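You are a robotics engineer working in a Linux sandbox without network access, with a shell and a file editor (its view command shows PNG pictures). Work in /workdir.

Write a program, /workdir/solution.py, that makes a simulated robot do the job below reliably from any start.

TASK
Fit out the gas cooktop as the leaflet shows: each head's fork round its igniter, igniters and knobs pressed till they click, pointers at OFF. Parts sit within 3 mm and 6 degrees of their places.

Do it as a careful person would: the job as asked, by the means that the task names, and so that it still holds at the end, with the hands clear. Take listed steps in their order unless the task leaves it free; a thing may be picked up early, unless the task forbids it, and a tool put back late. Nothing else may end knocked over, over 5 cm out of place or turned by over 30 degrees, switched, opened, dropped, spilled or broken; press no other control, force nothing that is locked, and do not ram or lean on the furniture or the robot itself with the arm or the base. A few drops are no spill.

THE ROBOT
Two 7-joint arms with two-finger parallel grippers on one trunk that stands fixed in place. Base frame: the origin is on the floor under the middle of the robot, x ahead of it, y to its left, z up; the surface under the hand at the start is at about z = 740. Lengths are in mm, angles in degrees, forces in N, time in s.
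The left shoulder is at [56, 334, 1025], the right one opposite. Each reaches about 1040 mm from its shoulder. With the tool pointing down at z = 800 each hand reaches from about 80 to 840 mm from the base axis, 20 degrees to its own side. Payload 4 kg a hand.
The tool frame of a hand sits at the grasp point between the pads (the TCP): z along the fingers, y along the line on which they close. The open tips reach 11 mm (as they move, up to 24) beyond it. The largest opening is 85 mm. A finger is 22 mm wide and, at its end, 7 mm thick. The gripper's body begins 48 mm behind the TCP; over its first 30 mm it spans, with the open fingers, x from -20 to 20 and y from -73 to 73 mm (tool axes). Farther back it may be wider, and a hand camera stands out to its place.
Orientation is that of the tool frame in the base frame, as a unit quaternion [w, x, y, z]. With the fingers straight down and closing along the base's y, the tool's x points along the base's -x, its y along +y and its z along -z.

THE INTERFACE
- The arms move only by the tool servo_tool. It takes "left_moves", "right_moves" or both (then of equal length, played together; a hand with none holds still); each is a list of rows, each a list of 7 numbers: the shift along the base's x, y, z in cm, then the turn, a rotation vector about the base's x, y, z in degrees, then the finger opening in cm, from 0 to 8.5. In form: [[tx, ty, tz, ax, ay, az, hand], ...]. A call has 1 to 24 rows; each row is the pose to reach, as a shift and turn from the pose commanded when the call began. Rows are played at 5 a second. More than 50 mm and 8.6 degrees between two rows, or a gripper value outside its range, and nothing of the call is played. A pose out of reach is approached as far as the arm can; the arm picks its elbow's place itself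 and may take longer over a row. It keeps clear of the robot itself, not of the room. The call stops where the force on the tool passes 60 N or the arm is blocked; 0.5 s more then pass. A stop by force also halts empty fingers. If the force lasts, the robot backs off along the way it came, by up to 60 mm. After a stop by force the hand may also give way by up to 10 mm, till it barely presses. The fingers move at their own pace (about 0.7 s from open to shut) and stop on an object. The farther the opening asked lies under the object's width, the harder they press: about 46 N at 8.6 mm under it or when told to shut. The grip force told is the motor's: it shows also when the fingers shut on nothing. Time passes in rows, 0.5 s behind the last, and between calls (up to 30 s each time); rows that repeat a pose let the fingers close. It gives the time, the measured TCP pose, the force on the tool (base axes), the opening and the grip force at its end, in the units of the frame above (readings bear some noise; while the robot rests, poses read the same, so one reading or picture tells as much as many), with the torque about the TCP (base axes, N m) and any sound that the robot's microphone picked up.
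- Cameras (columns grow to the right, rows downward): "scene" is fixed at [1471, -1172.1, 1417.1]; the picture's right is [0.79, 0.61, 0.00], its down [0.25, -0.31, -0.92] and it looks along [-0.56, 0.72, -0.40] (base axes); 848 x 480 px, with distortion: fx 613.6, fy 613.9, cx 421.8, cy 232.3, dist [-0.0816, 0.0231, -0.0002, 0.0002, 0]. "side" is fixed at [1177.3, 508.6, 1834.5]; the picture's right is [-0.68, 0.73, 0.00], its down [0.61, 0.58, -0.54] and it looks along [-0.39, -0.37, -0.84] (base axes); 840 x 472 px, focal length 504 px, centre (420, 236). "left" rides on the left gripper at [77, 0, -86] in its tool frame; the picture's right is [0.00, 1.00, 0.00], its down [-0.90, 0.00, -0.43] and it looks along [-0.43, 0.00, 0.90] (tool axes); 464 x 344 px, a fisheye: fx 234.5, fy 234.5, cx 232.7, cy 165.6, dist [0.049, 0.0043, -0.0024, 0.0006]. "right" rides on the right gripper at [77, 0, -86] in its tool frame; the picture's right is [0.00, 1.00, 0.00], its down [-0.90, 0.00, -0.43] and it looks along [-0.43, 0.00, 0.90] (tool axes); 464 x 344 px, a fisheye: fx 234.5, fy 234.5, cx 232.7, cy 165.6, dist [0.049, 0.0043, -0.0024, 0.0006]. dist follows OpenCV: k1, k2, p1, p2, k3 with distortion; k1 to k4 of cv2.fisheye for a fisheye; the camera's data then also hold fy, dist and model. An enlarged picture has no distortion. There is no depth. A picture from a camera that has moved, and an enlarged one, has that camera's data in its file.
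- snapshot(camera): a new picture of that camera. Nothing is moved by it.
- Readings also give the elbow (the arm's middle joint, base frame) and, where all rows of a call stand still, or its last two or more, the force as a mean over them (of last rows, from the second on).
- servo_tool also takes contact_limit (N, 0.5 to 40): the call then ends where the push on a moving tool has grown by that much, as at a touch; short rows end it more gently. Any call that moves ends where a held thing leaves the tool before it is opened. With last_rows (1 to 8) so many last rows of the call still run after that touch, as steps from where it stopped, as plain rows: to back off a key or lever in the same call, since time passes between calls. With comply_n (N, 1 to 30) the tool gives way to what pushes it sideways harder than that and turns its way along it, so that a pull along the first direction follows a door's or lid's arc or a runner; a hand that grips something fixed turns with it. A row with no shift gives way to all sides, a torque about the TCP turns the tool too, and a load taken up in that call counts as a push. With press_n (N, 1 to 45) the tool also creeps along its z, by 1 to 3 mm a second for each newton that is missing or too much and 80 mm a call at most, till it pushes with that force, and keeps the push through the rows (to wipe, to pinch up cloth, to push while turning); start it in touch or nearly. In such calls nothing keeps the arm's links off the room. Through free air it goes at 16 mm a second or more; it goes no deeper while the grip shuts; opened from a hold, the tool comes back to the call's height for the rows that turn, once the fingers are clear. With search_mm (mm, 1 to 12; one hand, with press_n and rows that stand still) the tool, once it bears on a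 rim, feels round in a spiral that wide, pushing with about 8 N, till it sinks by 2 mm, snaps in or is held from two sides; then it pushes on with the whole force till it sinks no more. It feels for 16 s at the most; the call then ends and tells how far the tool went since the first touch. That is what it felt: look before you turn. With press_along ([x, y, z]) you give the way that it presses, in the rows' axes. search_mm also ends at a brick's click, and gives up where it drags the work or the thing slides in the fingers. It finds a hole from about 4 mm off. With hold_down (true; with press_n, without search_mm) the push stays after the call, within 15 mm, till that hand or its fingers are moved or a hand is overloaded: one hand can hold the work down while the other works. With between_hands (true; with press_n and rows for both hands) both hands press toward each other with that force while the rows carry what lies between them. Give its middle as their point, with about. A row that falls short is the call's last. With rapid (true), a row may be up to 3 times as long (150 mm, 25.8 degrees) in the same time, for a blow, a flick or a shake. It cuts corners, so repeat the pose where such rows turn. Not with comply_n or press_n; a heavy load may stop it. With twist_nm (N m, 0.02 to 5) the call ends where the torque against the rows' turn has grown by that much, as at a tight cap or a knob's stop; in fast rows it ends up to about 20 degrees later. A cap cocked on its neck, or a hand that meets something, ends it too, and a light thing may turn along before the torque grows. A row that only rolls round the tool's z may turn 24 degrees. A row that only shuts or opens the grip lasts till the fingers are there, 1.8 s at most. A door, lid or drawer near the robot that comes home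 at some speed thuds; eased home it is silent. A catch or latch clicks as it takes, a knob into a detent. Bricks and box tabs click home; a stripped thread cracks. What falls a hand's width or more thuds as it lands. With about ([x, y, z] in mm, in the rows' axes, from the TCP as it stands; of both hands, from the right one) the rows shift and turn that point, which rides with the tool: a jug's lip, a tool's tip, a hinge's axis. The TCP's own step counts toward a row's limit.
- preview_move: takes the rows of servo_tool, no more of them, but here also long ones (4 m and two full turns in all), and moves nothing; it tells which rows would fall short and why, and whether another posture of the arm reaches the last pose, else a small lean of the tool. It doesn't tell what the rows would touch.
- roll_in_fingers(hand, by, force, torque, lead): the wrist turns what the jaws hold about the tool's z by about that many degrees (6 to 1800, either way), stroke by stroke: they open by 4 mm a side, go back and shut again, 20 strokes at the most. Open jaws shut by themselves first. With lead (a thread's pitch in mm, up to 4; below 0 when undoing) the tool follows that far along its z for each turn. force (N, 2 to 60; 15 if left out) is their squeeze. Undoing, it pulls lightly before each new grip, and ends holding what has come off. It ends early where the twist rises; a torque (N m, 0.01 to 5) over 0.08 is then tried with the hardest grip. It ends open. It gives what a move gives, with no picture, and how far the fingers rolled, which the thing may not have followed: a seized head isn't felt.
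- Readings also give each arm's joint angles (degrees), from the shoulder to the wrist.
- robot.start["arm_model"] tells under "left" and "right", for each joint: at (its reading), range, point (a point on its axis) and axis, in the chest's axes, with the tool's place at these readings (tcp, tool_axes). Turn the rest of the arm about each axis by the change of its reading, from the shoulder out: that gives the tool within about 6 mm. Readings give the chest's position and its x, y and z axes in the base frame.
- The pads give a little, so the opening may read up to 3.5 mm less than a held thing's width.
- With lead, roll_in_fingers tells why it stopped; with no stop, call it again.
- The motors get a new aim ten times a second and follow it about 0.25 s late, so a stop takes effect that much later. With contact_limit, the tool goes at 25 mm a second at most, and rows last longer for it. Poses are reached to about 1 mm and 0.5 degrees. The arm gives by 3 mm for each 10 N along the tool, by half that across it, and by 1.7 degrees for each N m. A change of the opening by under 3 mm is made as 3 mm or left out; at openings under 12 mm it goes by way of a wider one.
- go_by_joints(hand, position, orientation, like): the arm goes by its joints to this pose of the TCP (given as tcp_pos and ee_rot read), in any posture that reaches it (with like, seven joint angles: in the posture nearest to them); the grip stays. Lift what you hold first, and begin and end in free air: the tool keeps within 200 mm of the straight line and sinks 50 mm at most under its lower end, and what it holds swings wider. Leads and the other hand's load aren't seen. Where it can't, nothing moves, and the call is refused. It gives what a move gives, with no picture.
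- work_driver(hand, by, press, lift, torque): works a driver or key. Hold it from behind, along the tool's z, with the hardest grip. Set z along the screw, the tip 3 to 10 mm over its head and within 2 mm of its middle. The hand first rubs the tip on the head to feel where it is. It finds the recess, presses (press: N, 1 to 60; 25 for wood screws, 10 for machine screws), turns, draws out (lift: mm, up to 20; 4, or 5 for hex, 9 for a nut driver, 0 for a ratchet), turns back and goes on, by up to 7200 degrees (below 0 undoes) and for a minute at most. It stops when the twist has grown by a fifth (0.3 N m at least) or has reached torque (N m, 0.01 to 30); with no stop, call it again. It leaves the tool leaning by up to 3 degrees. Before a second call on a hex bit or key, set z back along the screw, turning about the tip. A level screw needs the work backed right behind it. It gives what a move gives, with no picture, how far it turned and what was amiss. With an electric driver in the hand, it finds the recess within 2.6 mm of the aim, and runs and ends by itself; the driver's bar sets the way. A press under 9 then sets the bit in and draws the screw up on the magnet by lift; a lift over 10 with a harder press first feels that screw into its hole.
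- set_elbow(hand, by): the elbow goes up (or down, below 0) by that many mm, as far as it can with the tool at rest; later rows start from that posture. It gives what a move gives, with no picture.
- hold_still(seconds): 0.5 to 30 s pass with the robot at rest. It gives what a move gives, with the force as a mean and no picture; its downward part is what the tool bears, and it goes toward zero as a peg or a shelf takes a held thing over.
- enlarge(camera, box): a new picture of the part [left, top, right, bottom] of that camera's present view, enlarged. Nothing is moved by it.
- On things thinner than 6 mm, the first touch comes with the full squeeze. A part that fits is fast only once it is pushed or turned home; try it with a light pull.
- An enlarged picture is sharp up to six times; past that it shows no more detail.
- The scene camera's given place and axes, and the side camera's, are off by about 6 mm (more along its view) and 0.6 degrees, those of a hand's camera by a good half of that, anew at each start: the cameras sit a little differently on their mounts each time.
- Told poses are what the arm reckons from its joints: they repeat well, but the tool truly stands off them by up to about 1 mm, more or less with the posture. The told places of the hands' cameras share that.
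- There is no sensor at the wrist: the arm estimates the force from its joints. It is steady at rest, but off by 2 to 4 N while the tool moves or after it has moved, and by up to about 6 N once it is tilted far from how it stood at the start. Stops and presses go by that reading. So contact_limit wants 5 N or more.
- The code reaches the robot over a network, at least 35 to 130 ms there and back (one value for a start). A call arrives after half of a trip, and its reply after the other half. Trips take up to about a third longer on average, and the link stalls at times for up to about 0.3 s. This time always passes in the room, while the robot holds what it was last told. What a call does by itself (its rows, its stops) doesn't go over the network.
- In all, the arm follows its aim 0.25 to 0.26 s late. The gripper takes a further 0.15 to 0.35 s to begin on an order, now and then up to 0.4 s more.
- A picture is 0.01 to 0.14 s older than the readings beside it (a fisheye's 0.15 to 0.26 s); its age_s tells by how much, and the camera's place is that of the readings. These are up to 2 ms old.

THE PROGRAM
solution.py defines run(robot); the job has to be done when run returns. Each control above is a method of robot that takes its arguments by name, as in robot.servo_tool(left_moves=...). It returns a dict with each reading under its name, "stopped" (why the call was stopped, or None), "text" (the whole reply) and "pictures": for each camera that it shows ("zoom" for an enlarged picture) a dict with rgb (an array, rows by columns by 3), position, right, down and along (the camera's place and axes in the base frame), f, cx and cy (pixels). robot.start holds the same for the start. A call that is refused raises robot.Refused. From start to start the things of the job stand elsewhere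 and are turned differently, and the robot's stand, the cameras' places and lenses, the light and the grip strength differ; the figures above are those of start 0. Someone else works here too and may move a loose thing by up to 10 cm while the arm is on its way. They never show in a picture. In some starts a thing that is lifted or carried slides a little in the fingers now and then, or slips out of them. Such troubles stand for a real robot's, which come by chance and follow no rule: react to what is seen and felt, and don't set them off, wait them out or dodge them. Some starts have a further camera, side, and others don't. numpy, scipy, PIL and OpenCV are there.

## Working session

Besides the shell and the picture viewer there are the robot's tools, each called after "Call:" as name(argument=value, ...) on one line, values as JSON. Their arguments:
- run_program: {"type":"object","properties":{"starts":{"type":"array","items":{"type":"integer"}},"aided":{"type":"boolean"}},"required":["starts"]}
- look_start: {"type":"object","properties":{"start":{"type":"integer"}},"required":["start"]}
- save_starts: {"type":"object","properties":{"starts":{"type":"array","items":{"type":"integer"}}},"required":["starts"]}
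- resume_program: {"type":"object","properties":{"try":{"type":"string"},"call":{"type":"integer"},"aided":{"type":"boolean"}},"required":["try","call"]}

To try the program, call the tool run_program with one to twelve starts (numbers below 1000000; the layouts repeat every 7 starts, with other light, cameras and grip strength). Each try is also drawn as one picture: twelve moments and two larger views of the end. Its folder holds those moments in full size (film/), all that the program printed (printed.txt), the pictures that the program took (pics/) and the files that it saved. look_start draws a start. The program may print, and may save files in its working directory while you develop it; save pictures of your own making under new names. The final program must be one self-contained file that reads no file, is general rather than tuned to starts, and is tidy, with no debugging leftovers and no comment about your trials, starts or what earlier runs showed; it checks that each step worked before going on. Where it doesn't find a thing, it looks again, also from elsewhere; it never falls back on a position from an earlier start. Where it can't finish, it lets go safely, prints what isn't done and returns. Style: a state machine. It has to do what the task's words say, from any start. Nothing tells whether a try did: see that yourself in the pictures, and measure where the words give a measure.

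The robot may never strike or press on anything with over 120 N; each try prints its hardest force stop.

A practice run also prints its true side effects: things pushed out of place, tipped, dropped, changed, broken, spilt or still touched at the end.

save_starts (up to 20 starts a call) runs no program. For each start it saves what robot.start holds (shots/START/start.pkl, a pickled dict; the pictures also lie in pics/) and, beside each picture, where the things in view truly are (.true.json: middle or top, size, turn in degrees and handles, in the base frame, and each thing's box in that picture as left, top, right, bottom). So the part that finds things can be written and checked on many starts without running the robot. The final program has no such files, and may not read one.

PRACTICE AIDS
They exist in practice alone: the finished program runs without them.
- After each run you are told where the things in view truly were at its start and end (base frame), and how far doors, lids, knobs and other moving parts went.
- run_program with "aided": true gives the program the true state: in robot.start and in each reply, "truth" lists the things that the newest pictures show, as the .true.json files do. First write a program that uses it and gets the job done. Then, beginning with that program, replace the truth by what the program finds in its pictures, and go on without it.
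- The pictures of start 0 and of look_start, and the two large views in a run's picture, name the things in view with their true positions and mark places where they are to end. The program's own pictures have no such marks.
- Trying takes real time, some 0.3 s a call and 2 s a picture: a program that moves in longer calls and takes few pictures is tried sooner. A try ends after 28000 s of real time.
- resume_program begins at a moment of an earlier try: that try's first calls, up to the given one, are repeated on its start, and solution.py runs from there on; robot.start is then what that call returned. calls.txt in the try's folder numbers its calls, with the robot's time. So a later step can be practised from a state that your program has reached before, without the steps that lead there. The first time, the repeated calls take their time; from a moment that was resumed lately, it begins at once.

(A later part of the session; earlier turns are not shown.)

```bash
cd /workdir && cat src/4_arms.py src/5_planner.py
```

```text
# ---------------------------------------------------------------- arms

MOUNT = frame((77, 0, -85.5), (0, -25.5, 0)) @ level(0, 0, 0, 90)     # about where the camera sits on the tool
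UPPER_ARM, FOREARM, WRIST = 421.0, 314.5, 309.5
LINK = 60.0         # the radius kept clear round the upper arm and the forearm
READY_JOINTS = [-3, 18, 15, 83, -8, 70, 18]     # at the home pose, with the elbow a little inboard
ROWS_PER_CALL = 24
DOWN = [0, 0, -1]


def leg(start, end, step):
    """Rows from one pose to another that begin and end gently, `step` mm apart at the most."""
    length = max(np.linalg.norm(end[:3, 3] - start[:3, 3]) / step, np.linalg.norm(turn_between(start, end)) / 5)
    count = max(int(np.ceil(1.5 * length)), 1)
    return [blend(start, end, part * part * (3 - 2 * part)) for part in np.arange(1, count + 1) / count]


class Arm:
    """One arm with its gripper and its camera."""

    def __init__(self, robot, name, obstacles):
        self.robot, self.name, self.side, self.obstacles = robot, name, 1 if name == 'left' else -1, obstacles
        self.chest, self.lens = frame(robot.start['chest position']), robot.start['pictures'][name]
        self.model = {key: np.array(value) for key, value in robot.start['arm_model'][name].items()}
        self.shoulder = apply(self.chest, (58, self.side * 335, 0))
        self.opening, self.clicked, self.snags = 85.0, False, []
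        self.read(robot.start)
        self.first_pose = self.pose
        self.mount = self.told_mount = shifted(MOUNT, apply(inverse(self.pose), self.lens['position']) - MOUNT[:3, 3])

    def read(self, reply):
        w, x, y, z = reply[self.name + '_ee_rot']
        self.pose = frame(reply[self.name + '_tcp_pos'], Rotation.from_quat([x, y, z, w]).as_rotvec(degrees=True))
        self.joints = np.array(reply[self.name + '_joint angles'])
        self.width = reply[self.name + '_gripper_width']
        self.squeeze = reply[self.name + '_grip_force']
        self.stopped = reply.get('stopped')
        self.clicked |= any(sound in str(reply.get('heard')) for sound in ('snap', 'click'))

    def room(self, elbows, wrists):
        """How far the links keep clear of the obstacles, for stacks of elbow and wrist positions."""
        shares = np.linspace(0.2, 1, 5)[:, None, None]
        points = np.vstack([self.shoulder + (elbows - self.shoulder) * shares, elbows + (wrists - elbows) * shares])
        gaps = [thing.shape.gap(apply(inverse(thing.pose), points.reshape(-1, 3) - [0, 0, LINK]))
                for thing in self.obstacles if thing.pose is not None]
        return np.reshape(gaps, (-1, len(elbows))).min(0) - LINK

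    def strain(self, poses):
        """How awkward each of a stack of tool poses is; infinite where the arm should not go.

        Poses like one at which something went wrong (a snag) count as more awkward."""
        line, heading = poses[:, :3, 3] - WRIST * poses[:, :3, 2] - self.shoulder, heading_of(poses)
        reach, along = np.linalg.norm(line, axis=1), unit(line)
        inward, swivel = unit(np.cross([0, 0, -self.side], along)), np.radians(8 + 0.18 * self.side * heading)[:, None]
        lift = np.cos(swivel) * np.cross(inward, along) * self.side + np.sin(swivel) * inward
        ahead = (UPPER_ARM ** 2 - FOREARM ** 2 + reach ** 2) / (2 * reach)
        elbow = along * ahead[:, None] + lift * np.sqrt(np.maximum(UPPER_ARM ** 2 - ahead ** 2, 0))[:, None]
        bend = np.degrees(np.arccos(np.clip((unit(line - elbow) * poses[:, :3, 2]).sum(1), -1, 1)))
        twist = np.abs(wrap(heading - np.degrees(np.arctan2(line[:, 1], line[:, 0]))))
        room = self.room(self.shoulder + elbow, self.shoulder + line)
        excess = [(reach - 680) / 30, (reach - 710) / 5, (32 - bend) / 12, (17 - bend) / 6, twist / 70,
                  (twist - 110) / 15, (30 - room) / 15, (-self.side * poses[:, 1, 3] - 130) / 40]
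        cost = (np.maximum(excess, 0) ** 2).sum(0)
        for snag in self.snags:
            parallel = (poses[:, :3, :3] * snag[:3, :3]).sum((1, 2)) > 2.9
            cost += 5 * parallel * (np.linalg.norm(poses[:, :2, 3] - snag[:2, 3], axis=1) < 30)
        return np.where((reach < 725) & (reach > 300) & (bend < 112) & (twist < 158) & (room > 0), cost, np.inf)

    def chain(self, joints):
        """At some joint angles: the tool's pose, a point on each joint's axis, and these axes."""
        pose, points, axes = self.chest, [], []
        for point, axis, turn in zip(self.model['point'], self.model['axis'], joints - self.model['at']):
            points, axes = points + [apply(pose, point)], axes + [pose[:3, :3] @ axis]
            pose = pose @ frame(point, axis * turn) @ frame(-point)
        return pose @ inverse(self.chest) @ self.first_pose, np.array(points), np.array(axes)

    def can_follow(self, poses):
        """Rehearse a way, turning the joints as little as possible like the robot does.

        True if they stay within their ranges and the links keep clear, or no less so than now."""
        rows = [row for a, b in zip([self.pose, *poses], poses) for row in leg(a, b, 45)]
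        joints, links = [self.joints], []
        for row in rows + rows[-1:] * 3:
            tool, points, axes = self.chain(joints[-1])
            slopes = np.c_[np.cross(axes, tool[:3, 3] - points) / 1000, axes]
            miss = np.r_[(row - tool)[:3, 3] / 1000, np.radians(turn_between(tool, row))]
            turn = slopes @ np.linalg.solve(slopes.T @ slopes + 1e-4 * np.eye(6), miss)
            joints, links = joints + [joints[-1] + np.degrees(turn)], links + [points[[3, 5]]]
        room, (low, high) = self.room(*np.swapaxes(links, 0, 1)), self.model['range'].T
        return (alike(tool, rows[-1], 5, 3) and room.min() > min(room[0] - 3, 0)
                and (np.min(joints, 0) > low - 3).all() and (np.max(joints, 0) < high + 3).all())

    def servo(self, poses, **options):
        """Play poses as rows; False if the robot stopped on the way."""
        origin = self.pose
        for first in range(0, len(poses), ROWS_PER_CALL):
            batch = poses[first:first + ROWS_PER_CALL]
            rows = [np.r_[(pose - origin)[:3, 3] / 10, turn_between(origin, pose), self.opening / 10].tolist()
                    for pose in batch]
            self.read(self.robot.servo_tool(**{self.name + '_moves': rows}, **options))
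            if self.stopped:
                return False
            origin = batch[-1]
        return True

    def follow(self, poses, step=45.0):
        """Straight legs through the poses, then a short rest; True if the hand arrived."""
        rows, last = [], self.pose
        for pose in poses:
            more = leg(last, pose, step)
            if rows and len(rows) + len(more) + 3 > ROWS_PER_CALL:
                if not self.servo(rows):
                    return False
                rows = []
            rows, last = rows + more, pose
        return self.servo(rows + [last] * 3) and alike(self.pose, last, 6, 4)

    def lower(self, pose, heights):
        """Come down over a pose in steps, each of which takes out the error of the one before."""
        return all(self.follow([raised(pose, height)], 25) for height in heights)

    def feel(self, pose, step, limit=8):
        """Go slowly to a pose, or as far as a touch; True if it got there."""
        count = int(np.ceil(np.linalg.norm((pose - self.pose)[:3, 3]) / step))
        rows = [blend(self.pose, pose, part) for part in np.arange(1, count + 1) / count]
        return self.servo(rows + [pose], contact_limit=limit)

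    def grip(self, opening):
        self.opening = min(opening, 85.0)
        self.servo([self.pose])

    def press(self, force):
        """Push straight down, giving way to the sides, and ease off again."""
        self.servo([self.pose] * 8, press_n=force, press_along=DOWN, comply_n=2)
        self.ease_off()

    def probe(self):
        """Feel round for the way in, from a rim."""
        self.servo([self.pose] * 3, press_n=10, press_along=DOWN, search_mm=4)
        self.ease_off()

    def ease_off(self):
        if not self.stopped:
            self.servo([self.pose] * 5, press_n=3, press_along=DOWN, comply_n=2)

    def stroke(self, shift):
        """Draw the finger tips sideways over what they touch, pressing on it lightly."""
        self.servo(leg(self.pose, shifted(self.pose, shift), 4) + [shifted(self.pose, shift)] * 3,
                   press_n=6, press_along=DOWN)

    def unfold(self, pose):
        """Go by the joints into the working posture, with the camera in front; True if that was reached.

        The upper arm is stood upright first, so that the elbow does not swing out to the side."""
        self.follow([raised(self.pose, max(pose[2, 3] + 20 - self.pose[2, 3], 0))])
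        erect, turned = tool_pose(self.shoulder + [FOREARM, 0, UPPER_ARM - WRIST], 0, 0), float(self.joints[0])
        for goal, joints in ((erect, [turned, 0, turned, 90, 0, 90, 0]), (pose, READY_JOINTS)):
            x, y, z, w = Rotation.from_matrix(goal[:3, :3]).as_quat().tolist()
            self.read(self.robot.go_by_joints(hand=self.name, position=goal[:3, 3].tolist(),
                                              orientation=[w, x, y, z], like=joints))
            if self.stopped:
                return False
        self.read(self.robot.hold_still(seconds=0.5))
        return alike(self.pose, pose, 6, 4)

    def picture(self, box):
        picture = self.robot.enlarge(camera=self.name, box=[int(edge) for edge in box])['pictures']['zoom']
        axes = np.transpose([picture['right'], picture['down'], picture['along']])
        told = frame(picture['position'], Rotation.from_matrix(axes).as_rotvec(degrees=True))
        self.pose = told @ inverse(self.told_mount)
        return View(picture, self.pose @ self.mount, Thing(hand_shape(self.width), self.pose))

    def look(self, centre, radius):
        """A list with an enlarged picture of a ball in space; empty if its middle is out of view."""
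        local = apply(inverse(self.pose @ self.mount), centre)
        angle, focal = np.arccos(unit(local)[2]), self.lens['f']
        pixel = [self.lens['cx'], self.lens['cy']] + unit(local[:2]) * focal * angle * (1 + 0.05 * angle ** 2)
        half = max(1.1 * focal * np.arcsin(min(radius / np.linalg.norm(local), 0.55)), 36)
        size = self.lens['rgb'].shape[1::-1]
        if (pixel < 0).any() or (pixel > size).any():
            return []
        return [self.picture([*np.maximum(pixel - half, 0), *np.minimum(pixel + half, size)])]

    def calibrate(self):
        """Find where the camera really sits from the open pads in its picture."""
        self.mount = self.told_mount
        views = [self.picture(box) for box in ([90, 180, 210, 300], [255, 180, 375, 300])]
        pads = views[0].hand
        for view in views:
            view.hand = None
        choose(pads, views, [pads.pose @ frame(d) for d in itertools.product(spread(12, 2), repeat=3)], 1.2)
        fit(pads, views, (4, 4, 4, 0.01, 0.01, 0.01), axes=pads.pose, windows=(2, 1.2))
        quality = fit(pads, views, (4, 4, 4, 0.35, 0.35, 0.35), axes=pads.pose, windows=(0.8, 0.5))
        self.mount = inverse(pads.pose) @ views[0].camera
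        return quality > 0.7


# ---------------------------------------------------------------- planning

TILTS = np.arange(0, 36, 5)
LOOK = 70.0         # how far over a part the hand looks at it
TIPS = 5.0          # the opening at which the two finger tips are used as one


def tool_costs(arms, tools, cloud, things):
    """What it costs each arm to come straight down to each of a stack of tool poses: [arm, pose]."""
    slope, tilt = np.degrees(np.arcsin(np.abs(tools[:, 2, 1]).clip(0, 1))), tilt_of(tools)
    costs = np.full((len(arms), len(tools)), np.inf)
    sound = (slope < 26) & (tilt > -37) & (tilt < 83)
    if sound.any():
        tools, high = tools[sound], raised(tools[sound], LOOK)
        tilting = [eased(high, part) for part in np.linspace(0, 1, 6)]
        strains = np.array([(arm.strain(tools) + np.max([arm.strain(p) for p in tilting], 0)) / 2 for arm in arms])
        for batch in np.array_split(np.flatnonzero(np.isfinite(strains).any(0)), 1 + len(tools) // 500):
            clouds = apply(tools[batch], cloud)
            over = clouds[..., 2] - clouds[..., 2].min(1, keepdims=True)
            clouds[..., 2] -= np.minimum(0.3 * over, 8) + 0.5
            gap = clearance(clouds, things)
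            strains[:, batch] += np.where(gap > 1, np.maximum(10 - gap, 0) ** 2 / 16, np.inf)
        costs[:, sound] = strains + (slope[sound] / 8) ** 2 + ((tilt[sound] - tilt_of(tilting[-1])) / 25) ** 2
    return costs


class Grasps:
    """The ways to take a standing part, or an overturned one, as tool poses in its frame:
    [turn about its axis, grip and tilt]."""

    def __init__(self, shape, overturned=False):
        self.cloud = hand_cloud(shape.width)
        corner = frame((11, 0, -tip_reach(shape.width)))
        depth = frame((0, 0, shape.height - 1), (180, 0, 0)) if overturned else level(0, 0, shape.low)
        ways = [depth @ level(x, 0, 0, heading)
                @ tool_pose((min(tilt * (0.5 if overturned else 0.18), 8) - 11, 0, 0), 0, tilt) @ corner
                for x, heading in shape.grips for tilt in TILTS]
        self.poses = np.array([[level(0, 0, 0, turn * 360 / shape.turns) @ way for way in ways]
                               for turn in range(shape.turns)])
        upward = inverse(depth) @ self.poses.reshape(-1, 4, 4)
        own = clearance(apply(upward, self.cloud) - [0, 0, 4], [Thing(shape, inverse(depth))])
        tilts = np.tile(((TILTS - (0 if overturned else 12)) / 16) ** 2, len(shape.grips))
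        self.own = np.where(own.reshape(shape.turns, -1) > 1.2, tilts, np.inf)

    def costs(self, arms, pose, things):
        """The cost of each grasp of the part at this pose among these things: [arm, turn, way]."""
        costs = tool_costs(arms, (pose @ self.poses).reshape(-1, 4, 4), self.cloud, things)
        return costs.reshape(len(arms), *self.own.shape) + self.own / 2


def pairings(pick, place):
    """The best grasp for both ends of a move, for each turn of the part at its end: costs and indices."""
    total = np.array([pick + np.roll(place, -turn, axis=1) for turn in range(pick.shape[1])])
    total = total.reshape(len(total), -1)
    return total.min(1), np.transpose(np.unravel_index(total.argmin(1), pick.shape))


def turning(arm, start, end):
    """Two ways for the hand from one pose to another, tilted as usual on the way and never turning round the back:
    the direct one, and one that keeps farther from the robot."""
    ends = np.array([start, end])
    first, last = [[] if alike(pose, eased(pose), 1, 5) else [eased(pose)] for pose in ends]
    bearings = np.degrees(np.arctan2(*(ends[:, :3, 3] - arm.shoulder).T[1::-1]))
    headings = bearings + wrap(heading_of(ends) - bearings)
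    middle = tool_pose(ends[:, :3, 3].mean(0), headings.mean(), tilt_of(eased(ends)).mean())
    direct = [middle] if np.ptp(headings) > 150 else []
    return [[start, *first, *by, *last, end] for by in (direct, [shifted(middle, (80, 0, 0))])]


def can_visit(arm, *tools):
    """Whether an arm can come down to these tool poses, one after another."""
    way = [arm.pose]
    for tool in tools:
        way += [*turning(arm, way[-1], raised(tool, LOOK))[0], tool, raised(tool, LOOK)]
    return arm.can_follow(way)


class Holds:
    """The ways to take a part that lies anyhow: tool poses in its frame, each with some spins about its axis."""

    def __init__(self, part, arms, things):
        self.part, self.arms, self.things, self.cloud = part, arms, things, hand_cloud(part.shape.width)
        self.lean = lean_of(part.pose)
        slope = part.pose[2 if 3 < self.lean < 170 else 1]
        self.downhill = np.degrees(np.arctan2(-slope[1], -slope[0]))
        self.poses = np.array([level(0, 0, z, self.downhill + turn) @ tool_pose((0, 0, 0), 0, tilt)
                               @ frame((across, 0, depth - tip_reach(part.shape.width)))
                               for turn in (0, 180) for z in part.shape.bands for tilt in range(-180, 180, 10)
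                               for across, depth in ((0, 8), (0, 4), (-7, 3.5), (7, 3.5))])
        self.spins = [level(0, 0, 0, spin) for spin in (spread(24, 8) if 25 < self.lean < 155 else range(0, 360, 20))]

    def sound(self, pose, wanted, spin):
        """Those of the wanted holds in which the hand is tilted within bounds and clear of the part."""
        tools = pose @ spin @ self.poses
        sound = wanted & (np.abs(tilt_of(tools) - 23) < 60)
        sound[sound] = clearance(apply(tools[sound], self.cloud), [Thing(self.part.shape, pose)]) > 1.2
        return sound

    def costs(self, poses, wanted=True, spin=np.eye(4)):
        """[pose, arm, hold] for poses of the part that differ only in their place and their turn about the vertical."""
        sound = self.sound(poses[0], wanted, spin)
        costs = np.full((len(poses), len(self.arms), len(self.poses)), np.inf)
        for row, pose in zip(costs, poses):
            row[:, sound] = tool_costs(self.arms, pose @ spin @ self.poses[sound], self.cloud, self.things)
        return costs

    def as_it_lies(self):
        return np.vstack([spin @ self.poses[self.sound(self.part.pose, True, spin)] for spin in self.spins])


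def plan_righting(holds, spots):
    """How to stand a fallen part up on one of the spots, or else lay it so that this can be done next.

    Returns the cost, the arm, the grasp and the pose in which the part is let go; None if there is no way."""
    part, arms, grasps, shape = holds.part, holds.arms, holds.poses, holds.part.shape

    def lowest(pose):
        return apply(pose, shape.hull)[:, 2].min()

    def set_down(lean):
        attitude = frame(turn=(0, lean, 0)) @ level(0, 0, 0, -holds.downhill)
        depth = max(lowest(attitude @ level(0, 0, 0, spin)) for spin in (0, 180))
        attitude = shifted(attitude, -np.r_[shape.middle(attitude)[:2], depth])
        return [spot @ level(0, 0, 0, yaw) @ attitude for spot in spots for yaw in range(0, 360, 30)]

    def standing(wanted):
        return np.vstack([holds.costs(set_down(lean), wanted) + lean / 12 for lean in leans])

    def first_possible(total, ends):
        """The cheapest choice that stands a rehearsal."""
        while np.isfinite(total.min()):
            end, arm, grasp = np.unravel_index(total.argmin(), total.shape)
            spin = holds.spins[picks[:, arm, grasp].argmin()]
            pose = ends[end] @ inverse(spin)
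            pose = raised(pose, max(spots[end // 12 % len(spots)][2, 3] - lowest(pose), 0))
            tools = part.pose @ spin @ grasps[grasp], pose @ spin @ grasps[grasp]
            if can_visit(arms[arm], *tools):
                return total.min(), arms[arm], spin @ grasps[grasp], pose
            parallel = (grasps[:, :3, :3] * grasps[grasp, :3, :3]).sum((1, 2)) > 2.99
            total[end if can_visit(arms[arm], tools[0]) else slice(None), arm, parallel] = np.inf

    leans = shape.leans if holds.lean > 25 else [0]
    picks = np.vstack([holds.costs([part.pose], spin=spin) for spin in holds.spins])
    pick = picks.min(0)
    ends = [pose for lean in leans for pose in set_down(lean)]
    plan = first_possible(pick + standing(np.isfinite(pick).any(0)), ends)
    if plan or shape.flat or holds.lean < 25 or not np.isfinite(pick.min()):
        return plan
    ends = set_down(90)
    lying = holds.costs(ends)
    onward = (lying + standing(np.isfinite(lying).any((0, 1))).min(0)).min((1, 2))
    onward[[apart(end, part.pose) < 30 and end[:3, 2] @ part.pose[:3, 2] > 0.9 for end in ends]] = np.inf
    return first_possible(pick + lying + onward[:, None, None], ends)


def ways_out(part, grasps, arms, things):
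    """The first legs of ways along which a part could slide to where it can be taken, the nearest first."""
    hull, middle = apply(part.pose, part.shape.hull) + [0, 0, 3], part.shape.middle(part.pose)
    tools, cloud = part.pose @ grasps[::1 + len(grasps) // 250], hand_cloud(part.shape.width)
    cooktop = next(thing for thing in things if thing.shape is COOKTOP)
    below = hull[:, 2].max() < cooktop.pose[2, 3]
    cells = np.array([*itertools.product(spread(176, 4), spread(176, 4), [0])])
    if not below:
        cells = cells[np.abs(apply(inverse(cooktop.pose), middle + cells)).max(1) < 205]
    for thing in things:
        wall, points = [Thing(BODY, thing.pose) if thing is cooktop and below else thing], hull[::1 + len(hull) // 100]
        cells = cells[clearance(points + cells[:, None], wall) >= min(clearance(points[None], wall)[0], 0) - 3]
    free, queue = set(map(tuple, cells)), [(0, [(0, 0, 0)])]
    while queue:
        length, way = heapq.heappop(queue)
        end = np.array(way[-1])
        if (length > 8 and not (end % 12).any() and clearance(hull[None] + end, [cooktop])[0] > (1 if below else -4)
                and tool_costs(arms, shifted(tools, end), cloud, things).min() < 14):
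            yield from (np.array(way[:count][-1]) for count in (13, 7, 4))
        for step in itertools.product((-4, 0, 4), (-4, 0, 4), [0]):
            if tuple(end + step) in free:
                free.remove(tuple(end + step))
                heapq.heappush(queue, (length + np.linalg.norm(step), way + [tuple(end + step)]))


def stroke_for(part, shift):
    """How the finger tips must go to shift a part: an igniter on its side rolls, half as far as they go."""
    if part.shape is not IGNITER or lean_of(part.pose) < 45:
        return shift * 1.2
    across = unit(np.cross(part.pose[:3, 2], DOWN))
    shift = shift * min(1.2, 12 / max(abs(shift @ across), 1))
    return shift + across * (shift @ across)


def plan_drag(part, grasps, arms, things):
    """How to draw a part toward room for one of its grasps: the cost, the arm, its pose and its stroke, or None."""
    hull, middle = apply(part.pose, part.shape.hull), part.shape.middle(part.pose)
    tops = hull[hull[:, 2] > hull[:, 2].max() - 2.5]
    tops = tops[::1 + len(tops) // 12]
    tops = np.vstack([tops + 3 * unit((middle - tops) * [1, 1, 0]), [*middle[:2], hull[:, 2].max()]])
    ways, cloud = [(0, -8), (0, 0), (0, 8), (15, 10), (30, 10)], hand_cloud(TIPS - PLAY)
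    tools = np.array([tool_pose(top, heading, tilt) @ frame((across, 0, -tip_reach(TIPS)))
                      for top in tops for heading in range(-105, 106, 15) for tilt, across in ways])
    at_start = tool_costs(arms, tools, cloud, things) + tilt_of(tools) / 5
    for shift in itertools.islice(ways_out(part, grasps, arms, things), 45 if np.isfinite(at_start.min()) else 0):
        stroke = stroke_for(part, shift)
        costs = at_start + tool_costs(arms, shifted(tools, stroke), cloud, things)
        for arm, tool in zip(*np.unravel_index(np.argsort(costs, None)[:5], costs.shape)):
            if np.isfinite(costs[arm, tool]) and can_visit(arms[arm], tools[tool]):
                return costs[arm, tool], arms[arm], tools[tool], stroke


def plan_views(spot, distance, count, arms, things):
    """An arm, and tool poses from which its camera sees a spot from different sides, with little in the way."""
    ring = spot + np.array([level(0, 0, 0, yaw)[:3, 0] * distance / 12 for yaw in range(0, 360, 45)])
    aims = [MOUNT @ frame(turn=(up, 0, 0)) @ frame(turn=(0, aside, 0)) @ frame((0, 0, distance * farther))
            for up, farther in ((10, 1), (22, 1), (22, 1.4)) for aside in (-18, 0, 18)]
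    tools = np.array([tool_pose(spot, heading, tilt) @ frame(-aim[:3, 3])
                      for heading in range(-75, 76, 25) for tilt in (0, 12, 24, 35, 48) for aim in aims])
    eyes = (tools @ MOUNT)[:, :3, 3]
    hidden = np.array([np.any([thing.hides(ring, eye, 0) for thing in things], 0).mean() for eye in eyes])
    sides, far = unit(eyes - spot), np.linalg.norm(eyes - spot, axis=1) / distance - 1
    costs = tool_costs(arms, raised(tools, -15), hand_cloud(85 - PLAY), things)
    plans = []
    for arm, cost in zip(arms, costs + 12 * hidden + 4 * (1 - sides[:, 2]) + 10 * far):
        total, poses = 0, []
        for _ in range(count):
            total, best = total + min(cost.min(), 99), cost.argmin()
            poses += [tools[best]] if np.isfinite(cost[best]) else []
            cost = cost + np.interp(np.linalg.norm(sides - sides[best], axis=1), (0.1, 0.11, 0.38), (np.inf, 40, 0))
        plans.append((total, arm, poses))
    return min(plans, key=lambda plan: plan[0])[1:]


def route(arm, end, cloud, things):
    """The lowest way for an arm to a tool pose that keeps the cloud clear: up, across and down; None if none."""
    def clear(a, b):
        count = 2 + int(max(np.linalg.norm((b - a)[:3, 3]) / 10, np.linalg.norm(turn_between(a, b)) / 4))
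        poses = np.array([blend(a, b, part) for part in np.linspace(0, 1, count)])
        return clearance(apply(poses, cloud) - [0, 0, 14], things).min() > 10

    def at(pose, height):
        return raised(pose, max(height - pose[2, 3], 0))

    lowest = min(arm.pose[2, 3], end[2, 3])
    for height, turns in itertools.product(lowest + np.arange(0, 345, 15), turning(arm, arm.pose, end)):
        corners = [at(corner, height) for corner in turns]
        if all(clear(a, b) for a, b in zip(corners, corners[1:])):
            stops = [arm.pose, *corners, end]
            way = [b for a, b in zip(stops, stops[1:]) if not np.allclose(a, b)] or [end]
            if arm.can_follow(way):
                return way
```

```bash
cd /workdir && cat t52.py && cat hook.py && cat dropbuild.sh exp/drop.py
```

```text
import sys,os,copy
A=sys.argv[1:]; sys.argv=['x']
from t32 import *
def staged(s,name):
    j=world(s); kin(j)
    for st in j.steps:
        last=any(x.name==name for x in st)
        for x in st:
            if x.name==name: tgt=x
            elif not last or rng.random()<.5:
                x.part=next(p for p in j.loose() if p.shape is x.shape); x.part.pose=j.place(x)
        if last: break
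    return j,tgt,next(p for p in j.loose() if p.shape is tgt.shape)
def lay(j,part,lean):
    sh=part.shape; side=np.sign(part.pose[1,3]); others=j.things(part)
    while 1:
        if rng.random()<.7: xy=np.array([rng.uniform(440,850),j.cooktop.pose[1,3]+side*(205+sh.size*.8+abs(rng.normal(0,60)))])
        else: xy=apply(j.cooktop.pose,(*rng.uniform(-180,180,2),0))[:2]
        z=786 if np.abs(apply(inverse(j.cooktop.pose),(*xy,0))[:2]).max()<200 else 740
        P=level(0,0,0,rng.uniform(0,360))@frame(turn=(0,lean,0))@level(0,0,0,rng.uniform(0,360)); P=shifted(P,np.r_[xy-sh.middle(P)[:2],z-apply(P,sh.hull)[:,2].min()])
        H=apply(P,np.vstack([sh.hull,[0,0,0],[0,0,sh.height]]))+[0,0,.5]
        if clearance(H[None],[Thing(BODY,o.pose) if o.shape is COOKTOP and z==740 else o for o in others])[0]>0: part.pose=P; return
def solve(j,seat,part,steps=7):
    out='%s %s:'%(part.shape.name,part.shape.middle(part.pose).round()); t0=time.time(); ok=False
    for n in range(steps):
        m=j.best_move(part,seat)
        if not np.isfinite(m.cost): m=j.rescue(part)
        if not m: out+=' STUCK'; break
        j.move=m; a=m.part.pose@m.grasp
        if m.seat:
            b=j.place(m.seat,m.turn)
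            if m.part is not part: out+=' clear(%s)'%m.part.shape.name
            else: out+=' [%s c%.0f h%.0f t%.0f>h%.0f t%.0f L%.0f @%.0f,%.0f]'%(m.arm.name[0],m.cost,heading_of(a),tilt_of(a),heading_of(b@m.grasp),tilt_of(b@m.grasp),lean_of(b),*b[:2,3])
            if not play(j,False): out+='FAILPLAY'
            m.seat.part=None
            if m.part is part and lean_of(b)<75: ok=True; break
        else:
            out+=' drag%s'%m.stroke[:2].round(); ax=unit(part.pose[:3,2]*[1,1,0]); al=ax*(ax@m.stroke); part.pose=shifted(part.pose,al+(m.stroke-al)/2 if part.shape is IGNITER else m.stroke)
    print('OK ' if ok else 'BAD',out,'%.0fs'%(time.time()-t0),flush=True)
if __name__=='__main__':
    names=A[2].split(','); lean=float(A[3]) if len(A)>3 else 180
    for seed in range(int(A[0]),int(A[1])):
        rng=np.random.default_rng(seed); j,seat,part=staged(seed%7,names[seed%len(names)].replace('_',' ')); lay(j,part,lean); print(seed,end=' '); solve(j,seat,part)


# ======== development hook
import pickle as _pk, time as _tm, traceback as _tb, os as _os
np.set_printoptions(precision=2,suppress=True,linewidth=250)
_L=open('log.txt','w'); _S=dict(t=0,n=0,truth=None,job=None,state='',pics=[],call=0)
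def _log(*a): print(*a,file=_L,flush=True)
def _pv(T): return np.r_[T[:3,3],yaw_of(T),lean_of(T)]
def _six(T): return np.r_[T[:3,3],Rotation.from_matrix(T[:3,:3]).as_rotvec(degrees=True)]
_read=Arm.read
def read(self,r):
    _read(self,r); _S['t']=r['t']
    if r.get('truth'): _S['truth']=r['truth']
Arm.read=read
_servo=Arm.servo
def servo(self,poses,**o):
    ok=_servo(self,poses,**o); d=(self.pose-poses[-1])[:3,3]; r=_S['last']
    _log('   #%d %.1f %s n%d %s'%(_S['call'],_S['t'],self.name[0],len(poses),o or ''),self.pose[:3,3].round(1),'h%.0f t%.0f'%(heading_of(self.pose),180-lean_of(self.pose)),'err',d.round(1),'%.1f'%np.linalg.norm(turn_between(self.pose,poses[-1])),'F',r[self.name+'_ft_force'],'w',self.width,self.squeeze,'q',self.joints.round(),'el',np.round(r[self.name+'_elbow']),r.get('heard') or '',self.stopped or '',[l for l in r['text'].split('\n') if not l.startswith(('left','right','chest','t:','heard','stopped','truth'))] or '')
    return ok
Arm.servo=servo
class _Spy:
    def __init__(s,r): s._r=r
    def __getattr__(s,k):
        f=getattr(s._r,k)
        if k in('start','Refused'): return f
        def g(**kw):
            r=f(**kw); _S['call']+=1
            if k!='enlarge': _S['last']=r
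            if r.get('truth'): _S['truth']=r['truth']
            if k=='enlarge': _S['pic']=r['pictures']['zoom']
            return r
        return g
_picture=Arm.picture
def picture(self,box):
    v=_picture(self,box); p=_S['pic']; v.id=len(_S['pics'])
    _S['pics'].append(dict(jpg=cv2.imencode('.jpg',np.ascontiguousarray(p['rgb'][...,::-1]),[cv2.IMWRITE_JPEG_QUALITY,97,cv2.IMWRITE_JPEG_SAMPLING_FACTOR,cv2.IMWRITE_JPEG_SAMPLING_FACTOR_444])[1],f=p['f'],cx=p['cx'],cy=p['cy'],camera=v.camera,tool=self.pose,w=self.width,state=_S['state'],call=_S['call'],truth=_S['truth']))
    return v
Arm.picture=picture
_fit=fit; _F=[]
_TN={'grate':'pan grate','knob':'burner knob','cooktop':'gas cooktop',**{k+' head':k+' burner head' for k in BURNERS},**{k+' cap':k+' burner cap' for k in BURNERS}}
def fit(thing,views,sigma,others=(),axes=None,*a,**kw):
    p0=thing.pose; q=_fit(thing,views,sigma,others,axes,*a,**kw)
    if _S.get('quiet'): return q
    tr=_vs(thing)
    _F.append(dict(name=thing.shape.name,before=p0,after=thing.pose,q=q,views=[v.id for v in views],state=_S['state'],others=[(o.shape.name,o.pose) for o in others],sigma=sigma,axes=axes))
    _log('      fit%d %s v%s q%.2f'%(len(_F)-1,thing.shape.name,[v.id for v in views],q),_pv(thing.pose).round(1),tr)
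    return q
_held=Job.see_held
def see_held(self,*a,**k):
    ok=_held(self,*a,**k); m=self.move; _log('      held',ok,_six(m.grasp@m.held).round(2)); return ok
Job.see_held=see_held
_settle=settle
def settle(*a):
    _S['quiet']=True
    try: return _settle(*a)
    finally: _S['quiet']=False
def _vs(thing):
    T=[t for t in (_S['truth'] or []) if t['name']==_TN.get(thing.shape.name,thing.shape.name)]
    if not T: return ''
    c=apply(thing.pose,(0,8.5 if 'head' in thing.shape.name else 0,getattr(thing.shape,'height',-28)/2)); t=min(T,key=lambda t:np.linalg.norm(c-t['centre']))
    return '| vs truth %s yaw %.1f tilt %s'%((c-t['centre']).round(1),wrap(yaw_of(thing.pose)-t['yaw'],max(getattr(thing.shape,'symmetry',360),1)),t.get('tilt'))
_inspect=Job.inspect
def inspect(self,part,spot):
    n=len(_S['pics']); ok=_inspect(self,part,spot); V=list(range(n,len(_S['pics'])))
    _S.setdefault('insp',[]).append(dict(name=part.shape.name,spot=spot,views=V,things=[(o.shape.name,o.pose) for o in self.things(part)],pose=part.pose,truth=_S['truth']))
    _log('   INSPECT%d'%(len(_S['insp'])-1),part.shape.name,spot.round(),'v',V,ok,*([_pv(part.pose).round(1),_vs(part)] if ok else [])); return ok
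Job.inspect=inspect
_look_round=Job.look_round
def look_round(self,spots,radius,distance,count):
    arm,views=_look_round(self,spots,radius,distance,count)
    if distance==330: _S.setdefault('hunts',[]).append(dict(name=next(p for p in self.loose() if p.pose is None and (self.unsearched[p] or 1)).shape.name,tiles=spots,views=[[v.id for v in V] for V in views],things=[(o.shape.name,o.pose) for o in self.things()],truth=_S['truth'],insp=len(_S.get('insp',[])))); _log('   HUNT%d'%(len(_S['hunts'])-1),np.mean(spots,0).round())
    return arm,views
Job.look_round=look_round
_forget=Job.forget
def forget(self,part): _log('   FORGET',part.shape.name,_pv(part.pose).round()); _forget(self,part)
Job.forget=forget
_T0=_tm.time()
def _wrap(name):
    f=getattr(Job,name)
    def g(self):
        _S['state']=name; m=self.move; c0=_tm.process_time(); n=len(_S['pics'])
        _log('%s t=%.0f real=%.0f'%(name.upper(),_S['t'],_tm.time()-_T0),*([m.seat.name if m.seat else 'handover' if m.onward else 'drag %s'%m.stroke.round(),'/',m.part.shape.name,'/',m.arm.name,'lean %.0f'%lean_of(m.part.pose),'cost %.1f'%m.cost] if name in('approach','drag') else []))
        if name=='choose_move': _S.setdefault('scenes',[]).append(dict(call=_S['call'],t=_S['t'],things=[(o.shape.name,o.pose) for o in self.things()],seated=[s.name for s in self.seats if s.part]))
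        try: nxt=f(self)
        except self.robot.Refused as e: _log('   REFUSED',str(e)[:300]); raise
        if name=='check' and m.part.pose is not None: _log('   RESULT',m.seat.name,'OK' if m.seat.part else 'NOT','click' if m.arm.clicked and m.seat.clicks else '',_pv(inverse(self.place(m.seat,m.turn))@m.part.pose).round(1))
        if name in('survey','hunt') and any(p.pose is None for p in self.parts): _log('   lost:',[p.shape.name for p in self.parts if p.pose is None],'views',n,len(_S['pics']))
        if name=='find_cooktop' and self.leaflet.pose is not None: _log('   leaflet',_pv(self.leaflet.pose),'table',self.over_table(0))
        return nxt
    g.__name__=name; setattr(Job,name,g)
def _hook():
    for n in 'set_up find_cooktop survey hunt choose_move drag approach grasp hand_over put_back carry align seat_part release check push_home finish report'.split(): _wrap(n)
def run(robot):
    _hook()
    try: Job(_Spy(robot)).run()
    except BaseException: _log(_tb.format_exc()); raise
    finally: _pk.dump(dict(pics=_S['pics'],fits=_F,insp=_S.get('insp'),scenes=_S.get('scenes'),hunts=_S.get('hunts')),open('log.pkl','wb'))
#!/bin/bash
cd /workdir; cat src/[1-9]*.py hook.py exp/drop.py > solution.py; python3 -m py_compile solution.py && wc -l solution.py

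# ======== drop experiment
import random
_rng=random.Random(); _P={'igniter':.45,'grate':.35,'wok ring':.6,'flame ring':.6,'knob':.35}
_carry=Job.carry
def carry(self):
    move,arm,part=self.move,self.move.arm,self.move.part
    if self.tries[part]>1 or _rng.random()>_P.get(part.shape.name,.35): return _carry(self)
    follow=arm.follow
    def dropping(poses,step=45.0):
        del arm.follow
        rows=[];last=arm.pose
        for p in poses: rows+=leg(last,p,step); last=p
        n=_rng.randrange(len(rows)); rows=(rows+[last]*4)[:n+4]
        if len(rows)>24: arm.servo(rows[:-12]); n-=len(rows)-12; rows=rows[-12:]
        R=[np.r_[(p-arm.pose)[:3,3]/10,turn_between(arm.pose,p),0 if i<n else min(8.5,part.shape.width/10+2)].tolist() for i,p in enumerate(rows)]
        arm.read(self.robot.servo_tool(**{arm.name+'_moves':R})); arm.width=min(85,part.shape.width+20)
        _log('DROP',part.shape.name,'from',_pv(rows[n+1]@move.held).round(0)); return False
    arm.follow=dropping
    try: return _carry(self)
    finally: arm.__dict__.pop('follow',None)
Job.carry=carry
_finish=Job.finish
def finish(self):
    step=next(([s for s in step if not s.part] for step in self.steps if not all(s.part for s in step)),[])
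    if not step or self.leaflet.pose is None: return _finish(self)
    _log('GIVEUP',[s.name for s in step],[(p.shape.name,None if p.pose is None else _pv(p.pose).round(),self.tries[p]) for p in self.loose() if p.shape in [s.shape for s in step]])
    dead=step
    for _ in range(2): dead=dead+[s for s in self.seats if s.under in dead and s not in dead]
    self.steps=[[s for s in st if s not in dead] for st in self.steps]; self.seats=[s for s in self.seats if s not in dead]
    return self.choose_move
Job.finish=finish
_forget2=Job.forget
def forget(self,part): _forget2(self,part); self.unsearched[part]=self.unsearched[part][:29]
Job.forget=forget
_hunt=Job.hunt
def hunt(self):
    for p in self.parts:
        if p.pose is None and 0<len(self.unsearched[p])<len(SEARCH_SPOTS)-7: self.unsearched[p]=[]
    return _hunt(self)
Job.hunt=hunt
```

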